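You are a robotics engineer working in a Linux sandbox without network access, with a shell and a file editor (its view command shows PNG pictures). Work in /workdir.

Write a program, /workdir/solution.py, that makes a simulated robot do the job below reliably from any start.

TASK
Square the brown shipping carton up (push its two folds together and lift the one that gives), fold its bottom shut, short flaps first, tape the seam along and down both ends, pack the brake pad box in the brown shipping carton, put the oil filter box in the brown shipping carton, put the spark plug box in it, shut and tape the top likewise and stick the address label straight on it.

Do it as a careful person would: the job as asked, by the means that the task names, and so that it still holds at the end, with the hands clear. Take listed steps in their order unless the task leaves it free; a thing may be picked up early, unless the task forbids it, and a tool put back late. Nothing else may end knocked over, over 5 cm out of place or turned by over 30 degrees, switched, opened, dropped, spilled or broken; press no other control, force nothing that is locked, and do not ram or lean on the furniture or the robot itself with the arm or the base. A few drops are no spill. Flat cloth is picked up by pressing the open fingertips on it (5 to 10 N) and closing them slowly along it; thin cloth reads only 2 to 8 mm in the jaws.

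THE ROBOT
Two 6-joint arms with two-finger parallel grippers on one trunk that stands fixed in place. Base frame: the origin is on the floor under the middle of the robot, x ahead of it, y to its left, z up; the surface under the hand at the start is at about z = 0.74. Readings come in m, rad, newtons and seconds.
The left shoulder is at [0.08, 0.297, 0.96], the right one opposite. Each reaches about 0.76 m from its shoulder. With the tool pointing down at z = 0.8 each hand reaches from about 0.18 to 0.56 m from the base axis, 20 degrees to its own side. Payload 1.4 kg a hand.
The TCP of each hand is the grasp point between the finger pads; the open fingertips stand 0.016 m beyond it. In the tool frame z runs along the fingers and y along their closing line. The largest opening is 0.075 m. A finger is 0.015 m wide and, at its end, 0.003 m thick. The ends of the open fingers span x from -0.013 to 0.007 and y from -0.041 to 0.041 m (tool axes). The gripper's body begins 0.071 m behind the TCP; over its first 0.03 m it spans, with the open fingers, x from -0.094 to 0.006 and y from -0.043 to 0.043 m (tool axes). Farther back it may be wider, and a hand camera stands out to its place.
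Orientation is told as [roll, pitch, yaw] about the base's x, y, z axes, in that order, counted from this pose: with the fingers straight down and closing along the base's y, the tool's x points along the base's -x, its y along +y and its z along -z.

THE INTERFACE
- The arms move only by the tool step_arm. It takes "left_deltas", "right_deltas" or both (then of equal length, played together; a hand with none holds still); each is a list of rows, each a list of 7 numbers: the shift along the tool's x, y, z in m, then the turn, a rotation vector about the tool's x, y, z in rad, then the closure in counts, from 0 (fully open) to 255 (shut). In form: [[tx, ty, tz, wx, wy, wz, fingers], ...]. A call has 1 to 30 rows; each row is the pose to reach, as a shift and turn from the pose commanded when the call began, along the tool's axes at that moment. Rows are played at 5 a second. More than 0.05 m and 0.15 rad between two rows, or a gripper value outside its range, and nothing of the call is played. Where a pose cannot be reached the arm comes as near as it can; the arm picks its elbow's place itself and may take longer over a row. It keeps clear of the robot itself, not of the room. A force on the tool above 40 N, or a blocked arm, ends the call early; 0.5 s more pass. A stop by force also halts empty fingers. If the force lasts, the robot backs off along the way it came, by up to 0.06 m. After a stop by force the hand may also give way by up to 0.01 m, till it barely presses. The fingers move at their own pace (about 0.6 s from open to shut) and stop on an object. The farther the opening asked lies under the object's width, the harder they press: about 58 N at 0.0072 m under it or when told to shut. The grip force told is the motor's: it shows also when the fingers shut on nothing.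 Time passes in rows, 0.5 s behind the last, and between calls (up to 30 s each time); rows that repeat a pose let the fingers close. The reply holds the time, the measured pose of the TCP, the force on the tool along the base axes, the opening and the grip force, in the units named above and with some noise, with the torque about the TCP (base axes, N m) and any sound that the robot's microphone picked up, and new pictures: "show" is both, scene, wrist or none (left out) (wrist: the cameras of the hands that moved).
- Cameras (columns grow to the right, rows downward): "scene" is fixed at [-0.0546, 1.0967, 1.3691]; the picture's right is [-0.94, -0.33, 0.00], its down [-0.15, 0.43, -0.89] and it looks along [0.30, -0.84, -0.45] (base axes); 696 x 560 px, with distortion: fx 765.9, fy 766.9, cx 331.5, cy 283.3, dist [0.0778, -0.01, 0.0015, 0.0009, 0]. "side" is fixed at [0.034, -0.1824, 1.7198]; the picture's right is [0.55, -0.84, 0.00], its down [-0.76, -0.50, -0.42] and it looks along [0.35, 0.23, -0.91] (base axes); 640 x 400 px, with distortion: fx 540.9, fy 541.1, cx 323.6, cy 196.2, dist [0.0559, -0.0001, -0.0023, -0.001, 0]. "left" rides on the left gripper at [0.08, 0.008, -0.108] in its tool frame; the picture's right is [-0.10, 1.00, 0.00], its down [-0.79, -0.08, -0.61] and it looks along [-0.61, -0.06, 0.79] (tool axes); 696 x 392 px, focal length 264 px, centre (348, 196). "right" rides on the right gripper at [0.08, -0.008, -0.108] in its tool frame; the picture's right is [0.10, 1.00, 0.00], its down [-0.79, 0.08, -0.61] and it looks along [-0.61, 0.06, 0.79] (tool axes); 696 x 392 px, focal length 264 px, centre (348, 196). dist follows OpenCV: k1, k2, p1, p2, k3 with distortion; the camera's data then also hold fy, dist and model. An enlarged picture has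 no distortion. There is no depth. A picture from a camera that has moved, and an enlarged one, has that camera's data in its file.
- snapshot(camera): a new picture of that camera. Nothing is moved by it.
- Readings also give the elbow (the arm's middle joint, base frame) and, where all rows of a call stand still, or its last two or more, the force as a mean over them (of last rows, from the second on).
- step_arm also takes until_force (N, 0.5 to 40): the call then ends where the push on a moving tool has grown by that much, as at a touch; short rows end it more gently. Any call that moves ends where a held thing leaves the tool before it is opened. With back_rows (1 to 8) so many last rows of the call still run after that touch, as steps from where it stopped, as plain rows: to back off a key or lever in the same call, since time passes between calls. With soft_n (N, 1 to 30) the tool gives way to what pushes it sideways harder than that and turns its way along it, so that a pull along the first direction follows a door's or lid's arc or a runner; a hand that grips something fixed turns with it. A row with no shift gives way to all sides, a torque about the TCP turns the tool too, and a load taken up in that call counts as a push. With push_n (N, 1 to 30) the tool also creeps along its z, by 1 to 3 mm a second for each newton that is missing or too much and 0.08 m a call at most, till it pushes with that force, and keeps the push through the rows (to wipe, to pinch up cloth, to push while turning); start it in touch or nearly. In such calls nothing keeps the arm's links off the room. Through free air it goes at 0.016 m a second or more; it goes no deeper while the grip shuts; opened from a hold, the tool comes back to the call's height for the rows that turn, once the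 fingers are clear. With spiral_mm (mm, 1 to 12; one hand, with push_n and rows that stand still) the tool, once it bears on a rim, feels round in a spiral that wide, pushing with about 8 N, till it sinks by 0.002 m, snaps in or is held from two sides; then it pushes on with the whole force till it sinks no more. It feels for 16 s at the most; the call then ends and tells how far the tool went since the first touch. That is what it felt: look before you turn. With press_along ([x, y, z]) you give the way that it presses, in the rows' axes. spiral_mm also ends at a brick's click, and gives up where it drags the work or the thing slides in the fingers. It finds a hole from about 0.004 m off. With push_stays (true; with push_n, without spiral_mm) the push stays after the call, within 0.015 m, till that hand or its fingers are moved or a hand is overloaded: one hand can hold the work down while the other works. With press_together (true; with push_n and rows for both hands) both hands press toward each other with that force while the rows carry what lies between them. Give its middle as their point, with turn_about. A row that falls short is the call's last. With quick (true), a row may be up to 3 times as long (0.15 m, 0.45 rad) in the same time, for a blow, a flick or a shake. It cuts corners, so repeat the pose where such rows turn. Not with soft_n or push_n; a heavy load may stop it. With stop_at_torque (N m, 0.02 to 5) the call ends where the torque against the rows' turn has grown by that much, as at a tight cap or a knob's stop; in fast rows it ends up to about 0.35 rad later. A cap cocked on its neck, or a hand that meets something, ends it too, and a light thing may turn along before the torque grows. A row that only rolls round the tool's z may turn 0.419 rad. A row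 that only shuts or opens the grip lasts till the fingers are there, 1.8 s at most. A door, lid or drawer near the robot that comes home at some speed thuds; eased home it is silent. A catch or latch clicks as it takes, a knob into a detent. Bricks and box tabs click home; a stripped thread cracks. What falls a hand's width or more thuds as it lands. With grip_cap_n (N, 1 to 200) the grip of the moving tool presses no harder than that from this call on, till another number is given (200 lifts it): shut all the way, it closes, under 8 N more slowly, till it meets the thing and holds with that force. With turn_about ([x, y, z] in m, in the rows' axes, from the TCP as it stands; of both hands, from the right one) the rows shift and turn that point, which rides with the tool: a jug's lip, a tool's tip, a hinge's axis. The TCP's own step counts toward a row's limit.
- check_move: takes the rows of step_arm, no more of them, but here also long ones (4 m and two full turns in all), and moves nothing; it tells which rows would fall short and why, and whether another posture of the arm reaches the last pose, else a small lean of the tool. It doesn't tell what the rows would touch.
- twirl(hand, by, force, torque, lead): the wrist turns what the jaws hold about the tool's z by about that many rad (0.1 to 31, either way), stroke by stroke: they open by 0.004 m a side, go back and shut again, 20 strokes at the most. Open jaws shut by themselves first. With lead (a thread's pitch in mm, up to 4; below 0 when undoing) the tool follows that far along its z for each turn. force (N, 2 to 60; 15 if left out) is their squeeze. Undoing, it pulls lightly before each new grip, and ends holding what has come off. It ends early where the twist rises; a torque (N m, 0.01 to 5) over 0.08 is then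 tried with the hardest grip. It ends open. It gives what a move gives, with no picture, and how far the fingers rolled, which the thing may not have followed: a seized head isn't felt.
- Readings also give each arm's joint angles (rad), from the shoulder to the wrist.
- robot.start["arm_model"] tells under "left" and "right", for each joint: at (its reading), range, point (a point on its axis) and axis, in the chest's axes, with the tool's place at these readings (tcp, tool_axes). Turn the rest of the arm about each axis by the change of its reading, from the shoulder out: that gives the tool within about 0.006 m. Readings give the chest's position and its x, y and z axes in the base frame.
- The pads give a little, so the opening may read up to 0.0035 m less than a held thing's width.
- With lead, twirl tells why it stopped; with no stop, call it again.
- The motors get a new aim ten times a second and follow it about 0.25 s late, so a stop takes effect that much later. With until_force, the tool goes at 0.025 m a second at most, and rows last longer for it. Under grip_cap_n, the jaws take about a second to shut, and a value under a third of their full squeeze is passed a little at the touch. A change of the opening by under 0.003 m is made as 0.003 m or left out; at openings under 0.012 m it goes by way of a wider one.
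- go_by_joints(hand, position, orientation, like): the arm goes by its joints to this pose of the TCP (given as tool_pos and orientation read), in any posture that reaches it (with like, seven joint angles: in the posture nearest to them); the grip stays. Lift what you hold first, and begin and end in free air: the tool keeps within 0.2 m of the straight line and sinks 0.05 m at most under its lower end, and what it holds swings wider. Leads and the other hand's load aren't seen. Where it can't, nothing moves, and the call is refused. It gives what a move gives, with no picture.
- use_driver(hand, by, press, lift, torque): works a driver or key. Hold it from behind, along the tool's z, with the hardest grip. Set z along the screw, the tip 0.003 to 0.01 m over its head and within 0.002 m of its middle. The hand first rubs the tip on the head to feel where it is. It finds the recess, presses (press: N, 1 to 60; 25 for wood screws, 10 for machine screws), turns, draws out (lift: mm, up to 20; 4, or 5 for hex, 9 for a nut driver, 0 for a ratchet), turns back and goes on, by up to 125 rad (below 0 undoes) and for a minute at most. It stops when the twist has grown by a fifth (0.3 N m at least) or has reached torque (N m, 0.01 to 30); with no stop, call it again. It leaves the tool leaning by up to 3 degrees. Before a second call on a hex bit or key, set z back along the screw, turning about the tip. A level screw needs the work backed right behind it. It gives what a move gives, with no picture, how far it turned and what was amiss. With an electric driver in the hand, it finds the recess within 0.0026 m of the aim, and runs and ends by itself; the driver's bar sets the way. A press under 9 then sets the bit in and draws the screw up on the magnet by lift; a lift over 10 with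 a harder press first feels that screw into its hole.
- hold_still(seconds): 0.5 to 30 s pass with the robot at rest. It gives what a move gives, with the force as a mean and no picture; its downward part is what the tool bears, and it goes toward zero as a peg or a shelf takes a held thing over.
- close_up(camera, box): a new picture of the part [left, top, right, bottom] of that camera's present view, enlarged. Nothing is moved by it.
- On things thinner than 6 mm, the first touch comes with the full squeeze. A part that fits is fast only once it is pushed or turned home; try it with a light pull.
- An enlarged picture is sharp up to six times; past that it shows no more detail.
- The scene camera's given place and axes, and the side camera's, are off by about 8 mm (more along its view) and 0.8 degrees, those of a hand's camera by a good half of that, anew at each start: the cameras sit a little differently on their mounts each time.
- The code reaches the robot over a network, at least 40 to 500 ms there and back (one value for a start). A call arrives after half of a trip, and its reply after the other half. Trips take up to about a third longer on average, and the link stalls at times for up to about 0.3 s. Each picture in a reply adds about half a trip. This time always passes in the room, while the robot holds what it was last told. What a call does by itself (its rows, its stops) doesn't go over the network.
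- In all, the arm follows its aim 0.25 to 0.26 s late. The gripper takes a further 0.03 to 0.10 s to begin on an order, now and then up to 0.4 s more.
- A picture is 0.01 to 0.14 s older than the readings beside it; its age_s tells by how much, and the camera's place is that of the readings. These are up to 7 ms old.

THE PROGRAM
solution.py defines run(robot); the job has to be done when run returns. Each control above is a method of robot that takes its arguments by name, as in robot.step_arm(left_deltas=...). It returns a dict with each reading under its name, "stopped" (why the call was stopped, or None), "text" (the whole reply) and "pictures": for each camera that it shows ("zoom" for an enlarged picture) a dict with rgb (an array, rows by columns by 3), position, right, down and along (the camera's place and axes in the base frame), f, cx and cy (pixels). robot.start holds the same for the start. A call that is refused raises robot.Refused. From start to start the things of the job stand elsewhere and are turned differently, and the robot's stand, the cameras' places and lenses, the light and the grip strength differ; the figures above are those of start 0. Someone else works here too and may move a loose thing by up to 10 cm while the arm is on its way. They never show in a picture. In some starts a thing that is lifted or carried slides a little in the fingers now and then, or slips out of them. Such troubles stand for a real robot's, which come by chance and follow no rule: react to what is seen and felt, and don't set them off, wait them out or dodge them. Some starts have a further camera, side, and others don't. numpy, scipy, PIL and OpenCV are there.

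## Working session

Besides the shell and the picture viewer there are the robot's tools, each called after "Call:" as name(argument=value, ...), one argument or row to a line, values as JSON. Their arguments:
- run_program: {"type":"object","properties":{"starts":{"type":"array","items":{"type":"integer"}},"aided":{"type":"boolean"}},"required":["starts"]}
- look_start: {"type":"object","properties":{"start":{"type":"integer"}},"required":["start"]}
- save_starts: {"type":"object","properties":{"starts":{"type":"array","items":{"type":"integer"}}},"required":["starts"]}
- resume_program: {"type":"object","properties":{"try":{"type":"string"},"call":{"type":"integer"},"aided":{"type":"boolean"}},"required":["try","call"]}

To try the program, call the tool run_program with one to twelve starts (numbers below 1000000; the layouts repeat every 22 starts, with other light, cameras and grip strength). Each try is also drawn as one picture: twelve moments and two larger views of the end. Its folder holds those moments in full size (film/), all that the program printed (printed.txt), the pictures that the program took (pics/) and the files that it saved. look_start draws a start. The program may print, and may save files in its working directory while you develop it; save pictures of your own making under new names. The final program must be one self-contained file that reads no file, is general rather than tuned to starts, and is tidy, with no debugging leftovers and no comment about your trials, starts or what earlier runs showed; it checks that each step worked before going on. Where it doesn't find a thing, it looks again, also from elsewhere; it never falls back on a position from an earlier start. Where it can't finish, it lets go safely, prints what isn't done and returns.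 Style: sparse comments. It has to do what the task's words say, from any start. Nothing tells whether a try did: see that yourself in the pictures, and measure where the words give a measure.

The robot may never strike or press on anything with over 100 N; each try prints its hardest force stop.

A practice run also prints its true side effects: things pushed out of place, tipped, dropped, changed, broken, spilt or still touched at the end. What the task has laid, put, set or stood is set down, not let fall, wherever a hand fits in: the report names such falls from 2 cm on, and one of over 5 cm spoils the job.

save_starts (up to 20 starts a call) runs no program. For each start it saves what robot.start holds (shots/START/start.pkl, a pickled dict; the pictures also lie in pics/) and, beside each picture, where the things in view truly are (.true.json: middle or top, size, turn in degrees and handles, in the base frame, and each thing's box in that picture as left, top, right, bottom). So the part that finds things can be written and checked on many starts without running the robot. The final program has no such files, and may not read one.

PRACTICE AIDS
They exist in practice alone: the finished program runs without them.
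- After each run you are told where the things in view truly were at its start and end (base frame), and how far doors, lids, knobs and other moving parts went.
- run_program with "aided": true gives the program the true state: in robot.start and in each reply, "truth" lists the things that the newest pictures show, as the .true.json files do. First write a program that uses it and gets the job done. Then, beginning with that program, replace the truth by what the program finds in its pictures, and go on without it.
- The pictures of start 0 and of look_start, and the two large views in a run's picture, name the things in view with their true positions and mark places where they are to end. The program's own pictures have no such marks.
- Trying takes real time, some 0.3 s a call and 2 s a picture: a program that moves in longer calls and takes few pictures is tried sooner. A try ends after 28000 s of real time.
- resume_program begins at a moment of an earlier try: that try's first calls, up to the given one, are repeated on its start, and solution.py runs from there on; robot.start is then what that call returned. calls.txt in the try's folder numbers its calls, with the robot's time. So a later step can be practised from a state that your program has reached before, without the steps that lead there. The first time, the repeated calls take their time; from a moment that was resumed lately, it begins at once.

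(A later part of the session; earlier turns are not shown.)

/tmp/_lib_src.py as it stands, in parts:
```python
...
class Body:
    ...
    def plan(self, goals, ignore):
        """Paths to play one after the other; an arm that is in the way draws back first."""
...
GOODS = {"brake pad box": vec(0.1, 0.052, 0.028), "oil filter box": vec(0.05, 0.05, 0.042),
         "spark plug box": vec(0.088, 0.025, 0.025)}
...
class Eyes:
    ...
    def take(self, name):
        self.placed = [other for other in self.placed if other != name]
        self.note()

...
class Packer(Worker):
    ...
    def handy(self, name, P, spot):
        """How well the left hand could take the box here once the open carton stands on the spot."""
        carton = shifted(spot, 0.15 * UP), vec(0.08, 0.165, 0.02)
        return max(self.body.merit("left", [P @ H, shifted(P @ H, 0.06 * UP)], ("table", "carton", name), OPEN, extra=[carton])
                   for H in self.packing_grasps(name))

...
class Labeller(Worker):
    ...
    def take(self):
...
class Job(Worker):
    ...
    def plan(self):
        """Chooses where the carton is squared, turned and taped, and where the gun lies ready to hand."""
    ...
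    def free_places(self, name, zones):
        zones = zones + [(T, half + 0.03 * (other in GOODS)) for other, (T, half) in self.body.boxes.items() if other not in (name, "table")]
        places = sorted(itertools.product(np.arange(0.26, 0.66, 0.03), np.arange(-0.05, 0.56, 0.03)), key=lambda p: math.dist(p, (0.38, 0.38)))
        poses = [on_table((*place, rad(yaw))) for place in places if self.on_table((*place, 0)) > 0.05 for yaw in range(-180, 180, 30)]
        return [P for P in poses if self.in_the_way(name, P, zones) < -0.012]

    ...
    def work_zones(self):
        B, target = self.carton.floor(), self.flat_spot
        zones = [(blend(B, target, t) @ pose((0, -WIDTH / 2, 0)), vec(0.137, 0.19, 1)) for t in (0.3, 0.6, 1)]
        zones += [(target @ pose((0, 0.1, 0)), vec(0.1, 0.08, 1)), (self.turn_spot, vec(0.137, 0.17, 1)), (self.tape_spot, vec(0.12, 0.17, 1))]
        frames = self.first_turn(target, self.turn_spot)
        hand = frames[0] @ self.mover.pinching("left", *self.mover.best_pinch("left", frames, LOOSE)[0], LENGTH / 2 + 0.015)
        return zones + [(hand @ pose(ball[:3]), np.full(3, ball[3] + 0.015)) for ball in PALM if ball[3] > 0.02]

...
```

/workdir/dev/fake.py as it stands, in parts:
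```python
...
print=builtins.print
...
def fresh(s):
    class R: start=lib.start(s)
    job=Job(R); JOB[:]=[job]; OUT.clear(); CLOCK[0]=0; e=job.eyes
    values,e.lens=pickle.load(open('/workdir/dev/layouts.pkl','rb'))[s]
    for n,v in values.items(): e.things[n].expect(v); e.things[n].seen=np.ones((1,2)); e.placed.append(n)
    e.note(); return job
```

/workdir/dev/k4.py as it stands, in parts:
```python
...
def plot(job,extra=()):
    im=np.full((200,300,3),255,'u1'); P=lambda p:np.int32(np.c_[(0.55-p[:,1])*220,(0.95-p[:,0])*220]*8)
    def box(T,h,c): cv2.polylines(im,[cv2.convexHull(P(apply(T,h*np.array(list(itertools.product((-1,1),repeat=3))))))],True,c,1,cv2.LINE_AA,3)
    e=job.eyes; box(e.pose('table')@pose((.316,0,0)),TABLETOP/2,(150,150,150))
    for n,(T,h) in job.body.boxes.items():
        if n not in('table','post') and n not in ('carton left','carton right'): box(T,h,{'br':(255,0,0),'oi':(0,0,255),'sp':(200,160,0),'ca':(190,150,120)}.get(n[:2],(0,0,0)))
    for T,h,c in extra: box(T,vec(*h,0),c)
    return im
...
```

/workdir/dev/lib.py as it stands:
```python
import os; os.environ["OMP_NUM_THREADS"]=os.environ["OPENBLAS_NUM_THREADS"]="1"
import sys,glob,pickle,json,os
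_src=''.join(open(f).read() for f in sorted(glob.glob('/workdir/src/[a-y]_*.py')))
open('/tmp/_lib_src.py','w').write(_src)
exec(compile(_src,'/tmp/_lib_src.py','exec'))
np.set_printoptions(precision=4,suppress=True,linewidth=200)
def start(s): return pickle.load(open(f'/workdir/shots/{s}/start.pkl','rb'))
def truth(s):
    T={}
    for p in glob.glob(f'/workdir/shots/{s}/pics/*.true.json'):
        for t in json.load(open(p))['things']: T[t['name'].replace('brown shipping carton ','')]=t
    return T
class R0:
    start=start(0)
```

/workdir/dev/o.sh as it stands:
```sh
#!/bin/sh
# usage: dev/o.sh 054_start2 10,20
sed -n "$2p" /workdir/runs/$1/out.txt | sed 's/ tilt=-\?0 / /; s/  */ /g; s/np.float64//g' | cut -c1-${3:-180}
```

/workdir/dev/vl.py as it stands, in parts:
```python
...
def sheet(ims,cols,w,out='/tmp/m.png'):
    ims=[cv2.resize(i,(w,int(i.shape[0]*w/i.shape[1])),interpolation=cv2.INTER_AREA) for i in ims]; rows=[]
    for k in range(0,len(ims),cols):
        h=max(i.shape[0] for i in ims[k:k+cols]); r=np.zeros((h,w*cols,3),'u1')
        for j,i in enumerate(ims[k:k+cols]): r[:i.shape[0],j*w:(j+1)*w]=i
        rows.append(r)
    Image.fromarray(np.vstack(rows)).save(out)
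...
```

```bash
cd /workdir && echo == 17; grep -n "MARK" runs/061_start17/out.txt | cut -c1-50 | tr '\n' ';' | cut -c1-1500; grep -n "^shift\|trying\|moved\|spot\|survey.*box\|survey carton\|BAD" runs/061_start17/out.txt | cut -c1-90 | head -50
```

```text
== 17
20:MARK 00_move 58 t 62.2;709:MARK 01_bring 2263 t 2677.2;712:MARK 02_slide 2281 t 2702.7;729:MARK 03_square 2317 t 2748.7;740:MARK 04_turn 2336 t 2773.8;749:MARK 05_fold 2354 t 2799.0;758:MARK 06_place 2372 t 2820.8;759:MARK 07_place 2372 t 2820.8;772:MARK 08_fold 2397 t 2855.3;773:MARK 09_place 2397 t 2855.3;784:MARK 10_fold 2419 t 2882.0;785:MARK 11_place 2419 t 2882.0;827:MARK 12_move 2504 t 3010.1;831:MARK 13_tape 2515 t 3023.9;840:MARK 14_place 2534 t 3052.3;851:MARK 15_turn 2553 t 3076.8;862:MARK 16_turn 2574 t 3106.2;867:MARK 17_spread 2590 t 3133.1;876:MARK 18_pack 2623 t 3180.1;885:MARK 19_pack 2652 t 3221.0;894:MARK 20_pack 2685 t 3271.2;903:MARK 21_fold 2705 t 3299.8;912:MARK 22_place 2724 t 3323.0;913:MARK 23_place 2724 t 3323.0;926:MARK 24_fold 2749 t 3357.3;927:MARK 25_place 2749 t 3357.3;940:MARK 26_fold 2774 t 3387.5;941:MARK 27_place 2774 t 3387.5;983:MARK 28_move 2856 t 3510.8;988:MARK 29_place 2871 t 3533.1;1031:MARK 30_move 2956 t 3657.2;1035:MARK 31_tape 2967 t 3669.6;1041:MARK 32_move 2997 t 3699.9;1050:MARK 33_place 3016 t 3726.0;1062:MARK 34_stick 3073 t 3801.1;
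2:survey carton 0.92 [ 0.466 -0.14   0.254] 
6:survey brake pad box 0.88 [ 0.675 -0.065  1.017] [ 2  0 -1]
7:survey oil filter box 0.77 [0.52  0.236 0.426] [ 0  1 -1]
8:survey spark plug box 0.89 [0.641 0.07  0.615] [-1  1 -1]
11:spot turn [0.4  0.02] 0 [1.  1.  1.  0.8 0.9]
12:spot squa [ 0.42 -0.02] 0 [1. 1. 1. 1. 1. 1.]
13:spot tapi [ 0.44 -0.06] 50 [1.  1.  1.  1.  1.  1.  1.  1.  1.  1.  1.  0.9]
14:spot stat [ 0.43 -0.62] 35 [1.  1.  0.9]
15:shift gun 1.0
22:shift brake pad box right -0.2 [0.35 0.31 0.74]
30:trying to bring the goods to hand: right hand out of reach, approached as far as the ar
35:shift brake pad box right -0.38 [0.35 0.31 0.74]
42:trying to bring the goods to hand: right hand out of reach, approached as far as the ar
52:shift brake pad box right -0.38 [0.35 0.31 0.74]
59:trying to bring the goods to hand: right hand out of reach, approached as far as the ar
69:shift brake pad box right -0.38 [0.35 0.31 0.74]
73:shift brake pad box right -0.2 [0.35 0.31 0.74]
80:trying to bring the goods to hand: right hand out of reach, approached as far as the ar
90:shift brake pad box right -0.38 [0.35 0.31 0.74]
97:trying to bring the goods to hand: right hand out of reach, approached as far as the ar
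107:shift brake pad box right -0.2 [0.35 0.31 0.74]
114:trying to bring the goods to hand: right hand out of reach, approached as far as the a
124:shift brake pad box right -0.38 [0.35 0.31 0.74]
131:trying to bring the goods to hand: right hand out of reach, approached as far as the a
141:shift brake pad box right -0.38 [0.35 0.31 0.74]
148:trying to bring the goods to hand: right hand out of reach, approached as far as the a
158:shift brake pad box right -0.38 [0.35 0.31 0.74]
165:trying to bring the goods to hand: right hand out of reach, approached as far as the a
174:trying to square the carton: could not bring the goods to hand
177:shift brake pad box right -0.38 [0.35 0.31 0.74]
184:trying to bring the goods to hand: right hand out of reach, approached as far as the a
194:shift brake pad box right -0.38 [0.35 0.31 0.74]
201:trying to bring the goods to hand: right hand out of reach, approached as far as the a
206:shift brake pad box right -0.38 [0.35 0.31 0.74]
210:shift brake pad box right -0.38 [0.35 0.31 0.74]
217:trying to bring the goods to hand: right hand out of reach, approached as far as the a
225:shift brake pad box right -0.2 [0.35 0.31 0.74]
232:trying to bring the goods to hand: right hand out of reach, approached as far as the a
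242:shift brake pad box right -0.38 [0.35 0.31 0.74]
246:shift brake pad box right -0.2 [0.35 0.31 0.74]
253:trying to bring the goods to hand: right hand out of reach, approached as far as the a
259:shift brake pad box right -0.38 [0.35 0.31 0.74]
266:trying to bring the goods to hand: right hand out of reach, approached as far as the a
276:shift brake pad box right -0.38 [0.35 0.31 0.74]
280:shift brake pad box right -0.38 [0.35 0.31 0.74]
287:trying to bring the goods to hand: right hand out of reach, approached as far as the a
297:shift brake pad box right -0.38 [0.35 0.31 0.74]
304:trying to bring the goods to hand: right hand out of reach, approached as far as the a
314:shift brake pad box right -0.38 [0.35 0.31 0.74]
321:trying to bring the goods to hand: right hand out of reach, approached as far as the a
```

```bash
cd /workdir/dev && cat q7.py | head -30; cat k4.py; cat k3.py; cat ../src/d_things.py | head -40
```

```text
from fake import *
import glob
def load(d,tag):
    f=sorted(glob.glob(d+f'/state_*_{tag}.pkl'))[-1]
    class R: start=lib.start(0)
    job=Job(R); JOB[:]=[job]; restore(job,pickle.load(open(f,'rb'))); return job
if __name__=='__main__':
  P0=Labeller.pointing
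  for d in ['056_start0','056_start4','056_start14','056_start10','055_start16','056_start3']:
    job=load('../runs/'+d,'place'); l=job.labeller; b=job.body
    print(d,job.eyes.things['feeder'].value)
    for skew in (-60,-45,-30,0,30,45,60):
        Labeller.pointing=staticmethod(lambda p:P0(p)@ry(rad(skew)))
        M=l.carton.level()@l.SPOT
        print('  ',skew,l.pointing(0.5)[:,2].round(1),np.round([b.merit('right',l.taking(rad(p)),('feeder',),0.035) for p in (30,38,46,54,62)],1),'lay',np.round([b.merit('right',l.laying(M,rad(p)),('carton',),0.012) for p in (30,38,46)],1))
from fake import *
from vl import sheet
def plot(job,extra=()):
    im=np.full((200,300,3),255,'u1'); P=lambda p:np.int32(np.c_[(0.55-p[:,1])*220,(0.95-p[:,0])*220]*8)
    def box(T,h,c): cv2.polylines(im,[cv2.convexHull(P(apply(T,h*np.array(list(itertools.product((-1,1),repeat=3))))))],True,c,1,cv2.LINE_AA,3)
    e=job.eyes; box(e.pose('table')@pose((.316,0,0)),TABLETOP/2,(150,150,150))
    for n,(T,h) in job.body.boxes.items():
        if n not in('table','post') and n not in ('carton left','carton right'): box(T,h,{'br':(255,0,0),'oi':(0,0,255),'sp':(200,160,0),'ca':(190,150,120)}.get(n[:2],(0,0,0)))
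    for T,h,c in extra: box(T,vec(*h,0),c)
    return im
if __name__=='__main__':
    ims=[]
    for s in list(map(int,sys.argv[1:])) or range(22):
        job=fresh(s); job.plan()
        im=plot(job,[(job.flat_spot@pose((0,-.075,0)),(.127,.18),(0,200,0)),(job.tape_spot,(.079,.109),(255,0,255)),(job.turn_spot,(.079,.109),(0,200,200))]); cv2.putText(im,str(s),(3,15),0,.5,(0,0,0)); ims.append(im)
    sheet(ims,5,300)
from fake import *
def one(s):
    job=fresh(s); t=time.time()
    try: job.run()
    except Exception as x: OUT.append('!! '+repr(x)+' '+str([f'{f.name}:{f.lineno}' for f in traceback.extract_tb(x.__traceback__)][1:]))
    open(f'/tmp/fake{s}.txt','w').write('\n'.join(OUT))
    return f'== {s} clock {CLOCK[0]:.0f} cpu {time.time()-t:.0f}\n'+''.join(l[:150]+'\n' for l in dict.fromkeys(OUT) if '!!' in l or 'no path' in l or 'trying' in l or 'Stopped' in l)
from multiprocessing import Pool
print(''.join(Pool(2).map(one,list(map(int,sys.argv[1:])) or range(22),1)))


# ---------------------------------------------------------------- the things

BOARD = 0.0037
LENGTH, WIDTH, FLAP = 0.21, 0.15, 0.0765
HINGE = {"front": 0.0506, "back": 0.0506, "left": 0.0467, "right": 0.0467}
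LID = HINGE["front"] + BOARD
HEIGHTS = (0.0785, 0.126, 0.0785, 0.0523)
END = {"top": 1.0, "bottom": -1.0}
GOODS = {"brake pad box": vec(0.1, 0.052, 0.028), "oil filter box": vec(0.05, 0.05, 0.042),
         "spark plug box": vec(0.088, 0.025, 0.025)}
TABLETOP = vec(0.633, 1.2, 0.025)
FEEDER = vec(0.118, 0.12, 0.075)
LABEL = vec(0.114, 0.076, 0.0)

# The gun's frame: origin under the handle's middle, x toward the roller, z up while it lies on its plate.
ROLLER, ROLLER_RADIUS = vec(0.231, -0.036, 0.029), 0.012
ROLL, ROLL_RADIUS = vec(0.128, 0.0255, 0.029), 0.054
GUN_WEIGHT = 4.0
GUN_BALLS = np.array([(x, 0, 0.029, 0.018) for x in np.linspace(-0.05, 0.05, 5)]
                     + [(*(ROLL + 0.038 * heading(a))[:2], z, 0.017) for a in np.arange(8) * math.pi / 4 for z in (0.016, 0.042)]
                     + [(x, y, z, 0.013) for x, y in ((0.229, -0.037), (0.208, -0.02), (0.185, -0.02)) for z in (0.013, 0.029, 0.045)]
                     + [(0.058, y, 0.006, 0.012) for y in (0.0, 0.02, 0.04)])


class Carton:
    """Frame: origin in the middle of the walls, x toward the top, y toward the left wall, z toward the back wall."""

    def __init__(self, T, angle, flaps=None):
        self.T, self.angle = T, angle
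        self.flaps = dict(flaps or {(wall, end): 0.0 for wall in HINGE for end in END})

    def corners(self):
        across, rise = vec(0, LENGTH / 2, 0), WIDTH / 2 * vec(0, -math.cos(self.angle), math.sin(self.angle))
        return [across - rise, -across - rise, rise - across, rise + across]

    def level(self):
        """The frame in the middle with y toward the left wall and z up."""
        return pose(self.T[:3, 3], rz(azimuth(self.T[:3, 1]) - math.pi / 2))
```

```bash
cd /workdir && sh dev/o.sh 061_start17 '21,45' 200; cd dev; python3 lg.py ../runs/061_start17 59 80 left right brake | grep -v snap | cut -c1-250
```

```text
park brake pad box False 260 0.2626119437766111
shift brake pad box right -0.2 [0.35 0.31 0.74]
see 4 #65 brake pad box 0.84 1 1 0 1s
 no path right 0.0s start table 0.033 goal other arm -0.045 slack 0.58
 msg 72 right hand out of reach, approached as far as the arm can: row 1 (row 1: the arm would meet the other arm; short by 0.015 m and 0.035 rad)
 msg 74 right hand out of reach, approached as far as the arm can: row 3 (row 3: the arm would meet the other arm; short by 0.007 m and 0.017 rad)
 msg 76 right hand out of reach, approached as far as the arm can: row 2 (row 2: the arm would meet the other arm; short by 0.003 m and 0.017 rad)
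 msg 78 right hand out of reach, approached as far as the arm can: row 3 (row 3: the arm would meet the other arm; short by 0.006 m and 0.017 rad)
 msg 80 right hand out of reach, approached as far as the arm can: row 3 (row 3: the arm would meet the other arm; short by 0.007 m and 0.017 rad)
trying to bring the goods to hand: right hand out of reach, approached as far as the arm can: row 3 (row 3: the arm would meet the other arm; short by 0.007 m and 0.017 rad)
see 5 #89 carton 0.90 1 0 0 0 0 0 0 0 0 0 0 0 0 2s
set down [0.0071 0.0049 0.0088]
see 6 #101 brake pad box 0.80 2 2 0 1s
park brake pad box False 260 0.2721424225157243
shift brake pad box right -0.38 [0.35 0.31 0.74]
see 7 #109 brake pad box 0.61 -2 1 0 1s
 msg 115 right hand out of reach, approached as far as the arm can: row 12 (row 12: the arm would meet the other arm; short by 0.012 m and 0.0 rad)
 msg 117 right hand out of reach, approached as far as the arm can: row 5 (row 5: the arm would meet the other arm; short by 0.013 m and 0.0 rad)
 msg 119 right hand out of reach, approached as far as the arm can: row 3 (row 3: the arm would meet the other arm; short by 0.006 m and 0.017 rad)
 msg 121 right hand out of reach, approached as far as the arm can: row 3 (row 3: the arm would meet the other arm; short by 0.005 m and 0.017 rad)
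 msg 123 right hand out of reach, approached as far as the arm can: row 3 (row 3: the arm would meet the other arm; short by 0.004 m and 0.017 rad)
trying to bring the goods to hand: right hand out of reach, approached as far as the arm can: row 3 (row 3: the arm would meet the other arm; short by 0.004 m and 0.017 rad)
 msg 126 right hand out of reach, approached as far as the arm can: row 2 (row 2: the arm would meet the other arm; short by 0.007 m and 0.0 rad)
 msg 128 right hand out of reach, approached as far as the arm can: row 3 (row 3: the arm would meet the other arm; short by 0.006 m and 0.017 rad)
 msg 130 right hand out of reach, approached as far as the arm can: row 3 (row 3: the arm would meet the other arm; short by 0.005 m and 0.017 rad)
59 step t=72.0 n=20 | l tip=[0.371 0.215 0.88 ] e=[1 0 0] F=[4 0 0] w=0.075 g=0.0 | r tip=[ 0.672 -0.065  0.815] e=[-3  0  3] F=[-11  -3   1] w=0.0598 g=0.1 | brake pad [0.673, -0.065, 0.754] y59.0 t0  
60 step t=73.2 n=3 | l tip=[0.371 0.215 0.88 ] e=[1 0 0] F=[ 3 -1  0] w=0.075 g=0.0 | r tip=[ 0.674 -0.065  0.816] e=[-1  0  4] F=[-6 -1  1] w=0.0748 g=0.0 | brake pad [0.673, -0.065, 0.754] y59.0 t0  
61 step t=74.2 n=2 | l tip=[0.371 0.215 0.88 ] e=[1 0 0] F=[ 4 -1  1] w=0.075 g=0.0 | r tip=[ 0.676 -0.063  0.812] e=[2 2 0] F=[-12  -3   0] w=0.0748 g=0.0 | brake pad [0.673, -0.065, 0.754] y59.0 t0  
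66 step t=77.0 n=4 | l tip=[0.371 0.215 0.88 ] e=[1 0 0] F=[ 5 -2  1] w=0.075 g=0.1 | r tip=[ 0.674 -0.063  0.782] e=[ 1  2 -2] F=[1 0 2] w=0.0748 g=0.0 | brake pad [0.673, -0.065, 0.754] y59.0 t0  
67 step t=78.7 n=5 | l tip=[0.371 0.215 0.88 ] e=[1 0 0] F=[ 4 -1  1] w=0.075 g=0.1 | r tip=[ 0.674 -0.063  0.753] e=[ 0  1 -1] F=[2 0 2] w=0.0748 g=0.0 | brake pad [0.673, -0.065, 0.754] y59.0 t0  
68 step t=81.7 n=5 | l tip=[0.371 0.215 0.88 ] e=[1 0 0] F=[ 4 -2  1] w=0.075 g=0.1 | r tip=[ 0.673 -0.063  0.749] e=[ 0  2 -5] F=[ 0 -1  3] w=0.0531 g=10.9 | brake pad [0.671, -0.063, 0.754] y53.0 t0  
69 step t=82.9 n=3 | l tip=[0.371 0.215 0.88 ] e=[1 0 0] F=[ 4 -2  0] w=0.075 g=0.1 | r tip=[ 0.665 -0.065  0.773] e=[ -8  -1 -29] F=[-2  0 -4] w=0.0531 g=10.4 | brake pad [0.662, -0.066, 0.773] y53.0 t3  
70 step t=84.9 n=7 | l tip=[0.305 0.358 0.985] e=[2 0 0] F=[-4 -2 -3] w=0.075 g=0.0 | r tip=[ 0.664 -0.065  0.775] e=[ -9  -1 -27] F=[-1 -1 -5] w=0.0529 g=9.5 | brake pad [0.661, -0.066, 0.774] y53.0 t3  
71 step t=89.4 n=19 | l tip=[0.302 0.357 0.985] e=[0 0 0] F=[-4 -2 -3] w=0.075 g=0.1 | r tip=[0.343 0.302 0.788] e=[ -7  -8 -14] F=[-5 -8 -1] w=0.0529 g=10.4 | brake pad [0.339, 0.301, 0.789] y65.0 t2  
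72 step t=90.2 n=2 | l tip=[0.302 0.357 0.985] e=[0 0 0] F=[-4 -2 -2] w=0.075 g=0.0 | r tip=[0.345 0.303 0.79 ] e=[ -5  -7 -12] F=[ -5 -10  -2] w=0.0529 g=9.9 | brake pad [0.34, 0.302, 0.791] y65.0 t2  
73 go_b t=91.1 n=0 | l tip=[0.302 0.357 0.985] e=[0 0 0] F=[-4 -2 -2] w=0.075 g=0.2 | r tip=[0.344 0.302 0.789] e=[ -5  -8 -12] F=[ 1  0 -2] w=0.0529 g=9.6 | brake pad [0.34, 0.301, 0.791] y65.0 t2  
74 step t=92.3 n=4 | l tip=[0.302 0.357 0.985] e=[0 0 0] F=[-3 -2 -2] w=0.075 g=0.1 | r tip=[0.346 0.303 0.793] e=[-4 -7 -9] F=[ -5 -12  -1] w=0.0529 g=9.9 | brake pad [0.34, 0.302, 0.794] y65.0 t2  
75 go_b t=93.1 n=0 | l tip=[0.302 0.357 0.985] e=[0 0 0] F=[-3 -1 -3] w=0.075 g=0.0 | r tip=[0.344 0.302 0.791] e=[ -5  -8 -11] F=[1 1 1] w=0.0529 g=9.5 | brake pad [0.34, 0.301, 0.793] y65.0 t2  
76 step t=94.1 n=4 | l tip=[0.302 0.357 0.985] e=[0 0 0] F=[-3 -1 -3] w=0.075 g=0.2 | r tip=[0.344 0.302 0.792] e=[-5 -8 -9] F=[ -6 -13   0] w=0.0529 g=9.2 | brake pad [0.34, 0.301, 0.793] y65.0 t2  
77 go_b t=94.9 n=0 | l tip=[0.302 0.357 0.985] e=[0 0 0] F=[-4 -2 -3] w=0.075 g=0.0 | r tip=[0.344 0.3   0.79 ] e=[ -6  -9 -11] F=[ 0  2 -1] w=0.0529 g=9.7 | brake pad [0.339, 0.3, 0.792] y65.0 t3  
78 step t=96.2 n=5 | l tip=[0.302 0.357 0.985] e=[0 0 0] F=[-4 -2 -2] w=0.075 g=0.0 | r tip=[0.344 0.301 0.793] e=[-6 -9 -8] F=[ -6 -14  -2] w=0.0529 g=10.3 | brake pad [0.339, 0.3, 0.794] y65.0 t3  
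79 go_b t=97.0 n=0 | l tip=[0.302 0.357 0.985] e=[0 0 0] F=[-3 -2 -3] w=0.075 g=0.0 | r tip=[0.343 0.298 0.788] e=[ -7 -12 -13] F=[ 2  4 -1] w=0.0529 g=10.1 | brake pad [0.338, 0.297, 0.789] y65.0 t4  
80 step t=98.2 n=5 | l tip=[0.302 0.357 0.985] e=[0 0 0] F=[-5 -2 -2] w=0.075 g=0.1 | r tip=[0.342 0.296 0.786] e=[ -8 -13 -15] F=[-2 -9 -1] w=0.0529 g=9.9 | brake pad [0.337, 0.296, 0.788] y65.0 t4  
```

```bash
cd /workdir/dev && cat fake.py; cat > k5.py <<'E'
from k4 import *
def one(s):
    job=fresh(s); job.plan(); Z=job.work_zones()
    im=plot(job,[(T,h[:2],(0,200,0)) for T,h in Z[:6]]); cv2.putText(im,str(s),(3,15),0,.5,(0,0,0))
    for n in GOODS: job.eyes.take(n)
    o=f'{s} '
    for k,n in enumerate(GOODS):
        G=[(P,job.packer.handy(n,P,job.turn_spot)) for P in job.free_places(n,Z)]
        o+=f' {n[:5]} {len(G)} '+str([sum(m>t for _,m in G) for t in (0.2,0.5,0.8)]).replace('np.int64','')
        for P,m in G:
            if m>0.5: im[int((0.95-P[0,3])*220)+k*2-2, int((0.55-P[1,3])*220)-1:int((0.55-P[1,3])*220)+2]=[(255,0,0),(0,0,255),(200,160,0)][k]
    return im[:, :200],o
from multiprocessing import Pool
R=Pool(2).map(one,[19,6,18,17,4,16,5,14,1,2],1)
print('\n'.join(o for _,o in R)); sheet([i for i,_ in R],5,300)
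E
time python3 k5.py
```

```text
"""Offline stand-in: arms follow their aims exactly, looks confirm what is expected."""
from lib import *
import lib, time
exec(open('/workdir/dev/hooks.py').read(), vars(lib))
from lib import *
print=builtins.print
CLOCK=[0.0]
def fake_call(self, name, **kw):
    COUNT[0]+=1; self.heard.append('rip')
    n=max([len(kw.get(s+'_deltas',[])) for s in SIDES]); CLOCK[0]+=n/5+0.8
    for a in self.arm.values():
        a.pose=a.aim.copy(); a.q=a.aim_q.copy(); a.width=a.width if a.load else a.opening
        if solve(a.side,a.aim)[1]<0 and not getattr(a,'warned',0)==COUNT[0]-1: lib.print('  !! unreachable',a.side,a.aim[:3,3],round(solve(a.side,a.aim)[1],2),[f.name for f in traceback.extract_stack()][-6:-3])
        if solve(a.side,a.aim)[1]<0: a.warned=COUNT[0]
    return {'stopped':None,'pictures':{},'text':''}
Body.call=fake_call
def fake_touch(self, side, way, force=7):
    self.move(**{side: shifted(self.arm[side].aim, 0.55*way)}); return True
def fake_grip(self, side, opening, force=200):
    self.move(grip={side:opening}); a=self.arm[side]; e=JOB[0].eyes
    if opening==0: a.width=min([(np.linalg.norm(e.pose(n)[:3,3]-a.tip),GOODS[n][1] if n in GOODS else 0.02) for n in ('gun',*GOODS)])[1]
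    return a.width
Body.touch,Body.grip=fake_touch,fake_grip
Worker.check=Job.check=Worker.gun_report=lambda job,tag:None
Worker.mark=Job.mark=lambda job,tag:(lib.print('MARK',tag),JOB[0].eyes.state())
Eyes.survey=Eyes.snap=lambda e:e.note()
Eyes.find=lambda e,n:True
Eyes.gun_in_hand=lambda e,H:H
Eyes.showing=lambda e,points,colour:np.ma.array(np.ones(len(points))*(colour!='white' or any(l.startswith('press') for l in OUT)),mask=np.zeros(len(points),bool))
Eyes.colours=lambda e,points:np.ma.array([np.zeros(np.shape(points))+(np.arange(7)<3)[:,None]])
def fresh(s):
    class R: start=lib.start(s)
    job=Job(R); JOB[:]=[job]; OUT.clear(); CLOCK[0]=0; e=job.eyes
    values,e.lens=pickle.load(open('/workdir/dev/layouts.pkl','rb'))[s]
    for n,v in values.items(): e.things[n].expect(v); e.things[n].seen=np.ones((1,2)); e.placed.append(n)
    e.note(); return job
19  brake 486 [(160), (98), (62)] oil f 592 [(204), (172), (132)] spark 584 [(236), (206), (150)]
6  brake 798 [(334), (260), (194)] oil f 886 [(428), (404), (348)] spark 884 [(518), (484), (406)]
18  brake 1298 [(580), (486), (392)] oil f 1442 [(734), (680), (608)] spark 1444 [(820), (756), (644)]
17  brake 1030 [(414), (326), (248)] oil f 1158 [(532), (488), (420)] spark 1138 [(616), (562), (472)]
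4  brake 686 [(258), (238), (196)] oil f 792 [(422), (402), (350)] spark 778 [(482), (458), (422)]
16  brake 934 [(238), (194), (132)] oil f 1090 [(396), (356), (308)] spark 1058 [(530), (490), (458)]
5  brake 938 [(444), (396), (328)] oil f 1010 [(626), (598), (534)] spark 976 [(668), (632), (584)]
14  brake 922 [(366), (314), (264)] oil f 1018 [(522), (482), (434)] spark 1058 [(600), (560), (492)]
1  brake 792 [(312), (234), (174)] oil f 920 [(390), (344), (284)] spark 920 [(420), (368), (278)]
2  brake 964 [(356), (272), (182)] oil f 1030 [(580), (524), (436)] spark 1042 [(682), (632), (558)]
real	0m44.224s
user	1m18.305s
sys	0m4.617s
```

View /tmp/m.png

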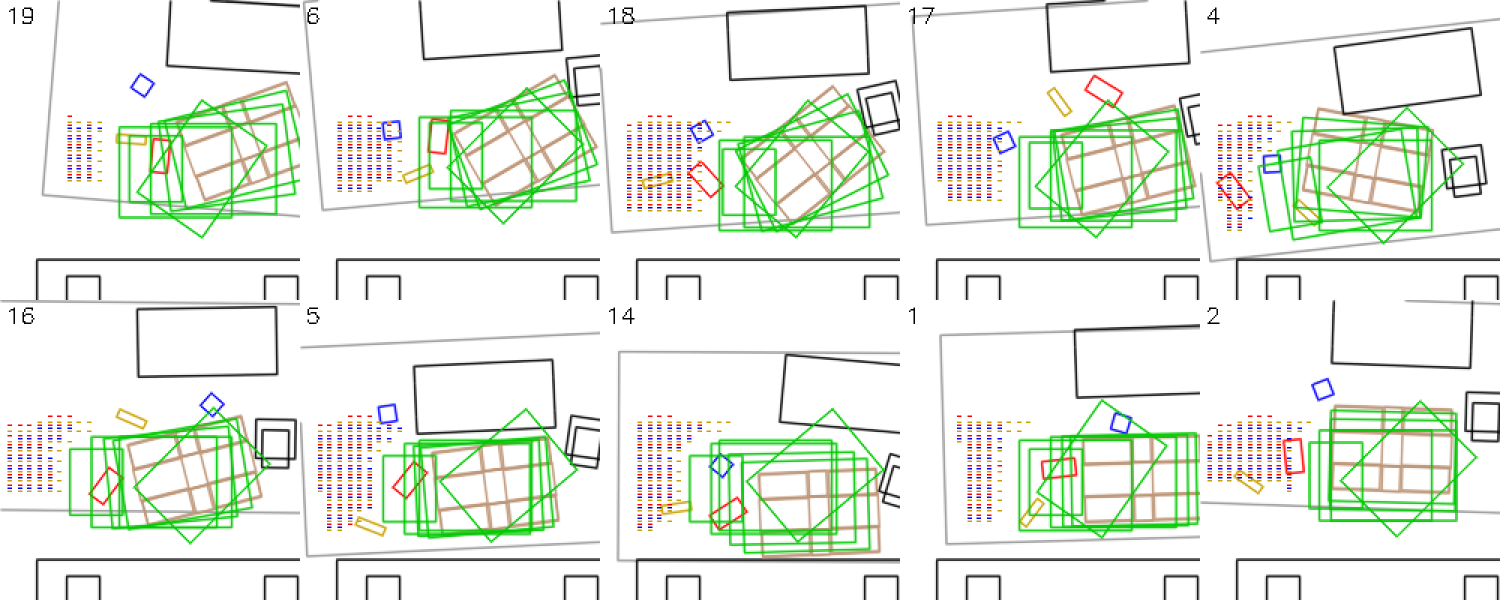

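```bash
cd /workdir && echo == 17; sh dev/o.sh 061_start17 '942,989' 130 | grep -v "^see\|^MARK" | tail -32;  echo == 38; grep -n "STOP\|trying\|Stopped\|MARK" runs/061_start38/out.txt | cut -c1-150 | tail -22; grep "^spot" runs/061_start38/out.txt
```

```text
== 17
#2811 -0.119 -0.02 read=[ 0 -119 -16] true=[ 3 -117 -12]: th=88 ft=90 bt=90 lt=90 rt=90 c=[438 -60 792] yaw=50 turn=-90 FL=[-4 2 1
#2812 -0.119 -0.002 read=[ 3 -91 10] true=[ 8 -87 15]: th=88 ft=90 bt=90 lt=90 rt=90 c=[438 -60 792] yaw=50 turn=-90 FL=[-2 1 16] 
#2813 -0.117 0.016 read=[ -4 -93 20] true=[ 1 -88 24]: th=88 ft=90 bt=90 lt=90 rt=90 c=[438 -60 792] yaw=50 turn=-90 FL=[-2 1 16] 
#2814 -0.1 0.015 read=[ -7 -80 13] true=[ -3 -75 17]: th=88 ft=90 bt=90 lt=90 rt=90 c=[438 -60 792] yaw=50 turn=-90 FL=[-2 1 15] F
 msg 2815 heard: rip
#2815 -0.097 0.012 read=[ -4 -78 11] true=[ 2 -72 14]: th=88 ft=90 bt=90 lt=90 rt=90 c=[438 -60 792] yaw=50 turn=-90 FL=[-2 1 14] 
 msg 2816 heard: rip
#2816 -0.07 0.012 read=[ 1 -59 11] true=[ 6 -53 13]: th=88 ft=90 bt=90 lt=90 rt=90 c=[438 -60 792] yaw=50 turn=-90 FL=[-3 2 14] FR
 msg 2817 heard: rip
#2817 -0.04 0.012 read=[ -1 -31 12] true=[ 3 -28 14]: th=88 ft=90 bt=90 lt=90 rt=90 c=[438 -60 792] yaw=50 turn=-90 FL=[-2 2 15] F
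 msg 2818 heard: rip
#2818 -0.01 0.012 read=[-2 -5 12] true=[ 2 -2 14]: th=88 ft=90 bt=90 lt=90 rt=90 c=[438 -60 792] yaw=50 turn=-90 FL=[-2 1 14] FR=[
 msg 2822 heard: rip
#2822 0.02 0.012 read=[-1 32 11] true=[ 5 36 13]: th=88 ft=90 bt=90 lt=90 rt=90 c=[438 -60 792] yaw=50 turn=-90 FL=[-3 -2 -3] FR=[
 msg 2823 heard: rip
#2823 0.05 0.012 read=[ 2 59 11] true=[ 5 64 13]: th=88 ft=90 bt=90 lt=90 rt=90 c=[438 -60 792] yaw=50 turn=-90 FL=[-3 -3 -3] FR=[
 msg 2824 heard: rip
#2824 0.08 0.012 read=[ 1 88 10] true=[ 5 96 11]: th=88 ft=90 bt=90 lt=90 rt=90 c=[438 -60 792] yaw=50 turn=-90 FL=[-4 -2 -3] FR=[
 msg 2825 heard: rip
#2825 0.096 0.012 read=[-16 116 -16] true=[-13 124 -18]: th=88 ft=90 bt=90 lt=90 rt=90 c=[439 -61 792] yaw=50 turn=-90 FL=[-2 -2 -
anchor 0.9717905044180509 [-0.8138 -0.4698 -0.342 ]
#2830 0.105 0.012 read=[ 5 119 2] true=[ 10 128 3]: th=88 ft=90 bt=90 lt=90 rt=90 c=[439 -61 792] yaw=50 turn=-90 FL=[ 2 1 14] FR=
#2831 0.124 0.008 read=[ 3 134 2] true=[ 9 144 2]: th=88 ft=90 bt=90 lt=90 rt=90 c=[439 -61 792] yaw=50 turn=-90 FL=[-6 2 15] FR=[
#2832 0.121 -0.008 read=[ -8 115 -12] true=[ -2 125 -12]: th=88 ft=90 bt=90 lt=90 rt=90 c=[439 -61 792] yaw=50 turn=-90 FL=[-1 -1 
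 msg 2833 heard: snap
#2833 0.121 -0.028 read=[ -7 114 -34] true=[ -2 125 -35]: th=88 ft=90 bt=90 lt=90 rt=90 c=[439 -61 792] yaw=50 turn=-90 FL=[ 4 -1 
#2834 0.121 -0.047 read=[ -1 115 -52] true=[ 4 125 -52]: th=88 ft=90 bt=90 lt=90 rt=90 c=[439 -61 792] yaw=50 turn=-90 FL=[ 4 -1 1
#2835 0.143 -0.045 read=[ 7 143 -45] true=[ 11 151 -46]: th=88 ft=90 bt=90 lt=90 rt=90 c=[439 -61 792] yaw=50 turn=-90 FL=[-2 0 14
shift gun 1.0
gun in hand 200 0.53 [-0. 0.001 -0. -0.005 -0.005 0.012] roller err [2. 6. 3.]
redder [11.0 0.0 22.0 20.0 18.0 19.0 21.0]
trying to tape the seam: the tape does not run all the way
== 38
20:MARK 00_move 58 t 80.4
48:MARK 01_bring 156 t 232.0
53:MARK 02_slide 192 t 286.3
69:MARK 03_square 227 t 337.5
80:MARK 04_turn 246 t 366.0
89:MARK 05_fold 263 t 393.7
98:MARK 06_place 281 t 419.5
99:MARK 07_place 281 t 419.5
112:MARK 08_fold 307 t 459.9
113:MARK 09_place 307 t 459.9
125:MARK 10_fold 330 t 492.4
126:MARK 11_place 330 t 492.4
130:trying to tape the seam: the tape gun is not to be seen in the hand
132:MARK 12_place 370 t 557.1
135:trying to tape the seam: the tape gun is not to be seen in the hand
137:MARK 13_place 397 t 589.4
140:trying to tape the seam: the tape gun is not to be seen in the hand
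142:Stopped: could not tape the seam. Not done: tape the bottom, turn the carton over, pack the goods, fold the top shut, tape the top, put the tape g
146:  STOP 445 stopped in row 1 (right hand): the force on the tool passed its limit at 82 N (the reading
147:trying to move the tape gun: stopped in row 1 (right hand): the force on the tool passed its limit at 82 N (the readings are from after the stop);
155:MARK 14_move 483 t 705.1
spot turn [0.41 0.02] 0 [1.  1.  1.  0.7 1. ]
spot squa [0.4  0.16] 0 [1.  1.  0.8 1.  1.  1. ]
spot tapi [ 0.42 -0.06] 45 [0.7 1.  1.  0.6 1.  1.  1.  0.9 0.9 1.  0.5 0.7]
spot stat [ 0.5  -0.55] 45 [1.  1.  0.8]
```

```bash
cd /workdir && sh dev/o.sh 061_start38 '126,155' 150; cd dev; python3 lg.py ../runs/061_start38 331 362 right gun | grep -v snap | cut -c1-230;  python3 lg.py ../runs/061_start38 438 447 right gun | grep -v snap | cut -c1-230
```

```text
MARK 11_place 330 t 492.4
see 32 #338 gun 0.65 1 3 0 1s
see 33 #351 carton 0.78 1 -1 0 0 0 0 0 0 0 0 1 -1 -1 2s
#355 held le=[ 0 -2 3] re=[-3 0 1]: th=87 bt=3 fb=90 bb=90 lb=90 rb=90 c=[425 -59 866] yaw=44 turn=90 FL=[ 0 1 17] FR=[ 0 0 -7]
trying to tape the seam: the tape gun is not to be seen in the hand
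see 35 #370 carton 0.82 1 0 0 0 0 0 0 0 0 0 -1 0 -1 2s
MARK 12_place 370 t 557.1
see 36 #376 carton 0.81 1 0 0 0 0 0 0 0 0 0 -1 0 -1 3s
#382 held le=[ 0 -1 2] re=[ -1 0 -12]: th=87 fb=90 bb=90 lb=90 rb=90 c=[430 -66 866] yaw=43 turn=90 FL=[-1 2 18] FR=[ 1 2 -8]
trying to tape the seam: the tape gun is not to be seen in the hand
see 38 #397 carton 0.78 1 0 0 0 0 -1 0 0 0 0 -1 -1 -1 2s
MARK 13_place 397 t 589.4
see 39 #403 carton 0.81 1 0 0 0 0 -1 0 0 0 0 0 -1 -1 2s
#408 held le=[0 0 2] re=[ 0 0 -12]: th=87 fb=90 bb=90 lb=90 rb=90 c=[437 -70 866] yaw=43 turn=90 FL=[-1 1 18] FR=[ 0 0 -8]
trying to tape the seam: the tape gun is not to be seen in the hand
see 41 #424 carton 0.79 1 0 0 0 0 0 0 0 0 0 -1 -1 -1 2s
Stopped: could not tape the seam. Not done: tape the bottom, turn the carton over, pack the goods, fold the top shut, tape the top, put the tape gun b
see 42 #432 carton 0.82 1 0 0 0 0 0 0 0 0 0 0 -1 -1 2s
shift gun 1.0
gun in hand 43 0.53 [ 0.007 0. 0.006 -0. -0.259 0. ] roller err [ 3. -2. -10.]
 STOP 445 stopped in row 1 (right hand): the force on the tool passed its limit at 82 N (the reading
trying to move the tape gun: stopped in row 1 (right hand): the force on the tool passed its limit at 82 N (the readings are from after the stop); the
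see 44 #452 carton 0.81 1 0 0 0 0 0 0 0 0 1 -1 -1 -1 2s
see 44 #452 gun 0.66 3 2 0 1s
shift gun 0.996
see 45 #459 gun 0.62 2 1 1 1s
gun in hand 46 0.62 [-0.005 -0.002 -0. -0.01 0.057 -0.001] roller err [ 1. 2. -1.]
see 47 #479 gun 0.60 2 0 0 1s
see 48 #483 carton 0.83 1 0 0 0 0 0 0 0 0 0 -1 -1 -1 2s
MARK 14_move 483 t 705.1
331 step t=503.2 n=30 | r tip=[ 0.457 -0.53   0.876] e=[-63  -4  68] F=[-5  4 -3] w=0.0598 g=0.1 | red tape  [0.548, -0.476, 0.769] y44.0 t0 [[0.494, -0.554, 0.769]] 
332 step t=505.1 n=5 | r tip=[ 0.52  -0.526  0.814] e=[-1  0  6] F=[-8  5  0] w=0.0598 g=0.1 | red tape  [0.548, -0.476, 0.769] y44.0 t0 [[0.494, -0.554, 0.769]] 
333 step t=506.4 n=2 | r tip=[ 0.521 -0.529  0.809] e=[ 0 -3  1] F=[-8  5  1] w=0.0598 g=0.1 | red tape  [0.548, -0.476, 0.769] y44.0 t0 [[0.494, -0.554, 0.769]] 
334 step t=507.6 n=2 | r tip=[ 0.521 -0.528  0.807] e=[ 0 -2  0] F=[-8  5  1] w=0.0598 g=0.1 | red tape  [0.548, -0.476, 0.769] y44.0 t0 [[0.494, -0.554, 0.769]] 
339 step t=511.4 n=3 | r tip=[ 0.519 -0.527  0.781] e=[-1 -1 -5] F=[-1  0  2] w=0.0598 g=0.1 | red tape  [0.548, -0.476, 0.769] y44.0 t0 [[0.494, -0.554, 0.769]] 
340 step t=513.1 n=5 | r tip=[ 0.52  -0.528  0.754] e=[ 0 -2 -2] F=[-2  0  1] w=0.0598 g=0.0 | red tape  [0.548, -0.476, 0.769] y44.0 t0 [[0.494, -0.554, 0.769]] 
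341 step t=514.3 n=2 | r tip=[ 0.516 -0.525  0.753] e=[-4  1 -3] F=[ 7 -5 -2] w=0.0598 g=0.0 | red tape  [0.548, -0.476, 0.769] y44.0 t0 [[0.494, -0.554, 0.769]] 
342 step t=515.4 n=2 | r tip=[ 0.518 -0.525  0.755] e=[-3  1 -1] F=[ 5 -3 -2] w=0.0598 g=0.2 | red tape  [0.548, -0.476, 0.769] y44.0 t0 [[0.494, -0.554, 0.769]] 
343 step t=516.4 n=1 | r tip=[ 0.517 -0.525  0.75 ] e=[-3  1  2] F=[ 2 -1  1] w=0.0598 g=0.1 | red tape  [0.548, -0.476, 0.769] y44.0 t0 [[0.494, -0.554, 0.769]] 
344 step t=518.5 n=5 | r tip=[ 0.518 -0.526  0.748] e=[-2  0  0] F=[0 0 0] w=0.0219 g=54.0 | red tape  [0.547, -0.474, 0.769] y43.0 t0 [[0.491, -0.551, 0.769]] 
345 step t=520.3 n=5 | r tip=[ 0.518 -0.526  0.779] e=[-2  0  1] F=[ 1  0 -7] w=0.0219 g=53.8 | red tape  [0.547, -0.474, 0.797] y44.0 t0 [[0.491, -0.551, 0.798]] 
346 step t=523.9 n=14 | r tip=[ 0.518 -0.525  0.779] e=[-3  0  1] F=[ 1  0 -7] w=0.0219 g=53.9 | red tape  [0.546, -0.474, 0.797] y44.0 t0 [[0.491, -0.551, 0.798]] 
347 step t=525.5 n=3 | r tip=[ 0.518 -0.525  0.779] e=[-3  0  1] F=[ 1 -1 -6] w=0.0219 g=53.8 | red tape  [0.546, -0.474, 0.797] y44.0 t0 [[0.491, -0.551, 0.798]] 
352 step t=530.2 n=4 | r tip=[ 0.518 -0.525  0.779] e=[-3  0  1] F=[ 2  0 -7] w=0.0219 g=54.0 | red tape  [0.546, -0.474, 0.797] y44.0 t0 [[0.491, -0.551, 0.798]] 
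353 step t=531.4 n=2 | r tip=[ 0.518 -0.525  0.779] e=[-3  0  1] F=[ 2 -1 -7] w=0.0219 g=53.7 | red tape  [0.546, -0.474, 0.797] y44.0 t0 [[0.491, -0.551, 0.798]] 
354 step t=533.3 n=6 | r tip=[ 0.518 -0.525  0.779] e=[-3  0  1] F=[ 1  0 -7] w=0.0219 g=53.6 | red tape  [0.546, -0.473, 0.797] y44.0 t0 [[0.491, -0.551, 0.798]] 
355 step t=535.1 n=5 | r tip=[ 0.518 -0.525  0.779] e=[-3  0  1] F=[ 0  0 -7] w=0.0219 g=53.9 | red tape  [0.546, -0.473, 0.797] y44.0 t0 [[0.491, -0.551, 0.798]] 
356 step t=542.0 n=30 | r tip=[ 0.657 -0.376  0.977] e=[  82 -181  -93] F=[ 9 -4 -3] w=0.0219 g=54.2 | red tape  [0.65, -0.357, 0.922] y96.0 t87 [[0.656, -0.403, 1.005]] 
357 step t=546.0 n=16 | r tip=[ 0.571 -0.188  1.066] e=[-2  3 -9] F=[ 8 -1 -2] w=0.0219 g=53.1 | red tape  [0.598, -0.188, 1.013] y43.0 t114 [[0.558, -0.202, 1.098]] 
358 step t=547.2 n=2 | r tip=[ 0.574 -0.189  1.073] e=[ 0  1 -2] F=[ 7  0 -2] w=0.0219 g=54.4 | red tape  [0.602, -0.186, 1.021] y42.0 t116 [[0.56, -0.201, 1.105]] 
439 step t=650.8 n=4 | r tip=[ 0.553 -0.423  0.829] e=[41 50 57] F=[-4  1 11] w=0.0219 g=53.7 | red tape  [0.582, -0.365, 0.857] y48.0 t35 [[0.532, -0.442, 0.833]] 
440 step t=652.2 n=3 | r tip=[ 0.553 -0.428  0.814] e=[41 45 41] F=[ 3  2 11] w=0.0219 g=54.4 | red tape  [0.578, -0.369, 0.854] y51.0 t43 [[0.536, -0.445, 0.813]] 
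441 step t=653.4 n=2 | r tip=[ 0.552 -0.428  0.813] e=[40 45 40] F=[ 3  2 12] w=0.0219 g=54.1 | red tape  [0.577, -0.369, 0.854] y52.0 t44 [[0.536, -0.445, 0.813]] 
442 step t=654.5 n=2 | r tip=[ 0.552 -0.428  0.813] e=[40 45 40] F=[ 4  2 12] w=0.0219 g=53.9 | red tape  [0.577, -0.369, 0.854] y52.0 t44 [[0.536, -0.445, 0.813]] 
443 step t=656.1 n=4 | r tip=[ 0.557 -0.43   0.804] e=[44 43 49] F=[ 0  2 14] w=0.0221 g=54.4 | red tape  [0.574, -0.372, 0.852] y59.0 t52 [[0.545, -0.447, 0.802]] 
444 step t=657.7 n=4 | r tip=[ 0.556 -0.43   0.797] e=[43 43 44] F=[ 2  2 16] w=0.0223 g=54.8 | red tape  [0.573, -0.373, 0.851] y60.0 t55 [[0.547, -0.446, 0.795]] 
445 step t=658.7 n=5 | r tip=[ 0.521 -0.438  0.752] e=[11 36  0] F=[-3  2  1] w=0.0561 g=0.1 | red tape  [0.612, -0.393, 0.77] y19.0 t1 [[0.53, -0.44, 0.769]] stopped in row 1 (right hand): the force on the tool passed 
446 step t=661.9 n=11 | r tip=[ 0.506 -0.431  0.799] e=[-2 -1 -6] F=[-1 -1 -4] w=0.06 g=0.1 | red tape  [0.61, -0.392, 0.769] y16.0 t0 [[0.526, -0.434, 0.769]] 
447 go_b t=662.9 n=0 | r tip=[ 0.505 -0.431  0.799] e=[-3 -1 -7] F=[-1 -1 -3] w=0.06 g=0.2 | red tape  [0.61, -0.392, 0.769] y16.0 t0 [[0.526, -0.434, 0.769]] 
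```

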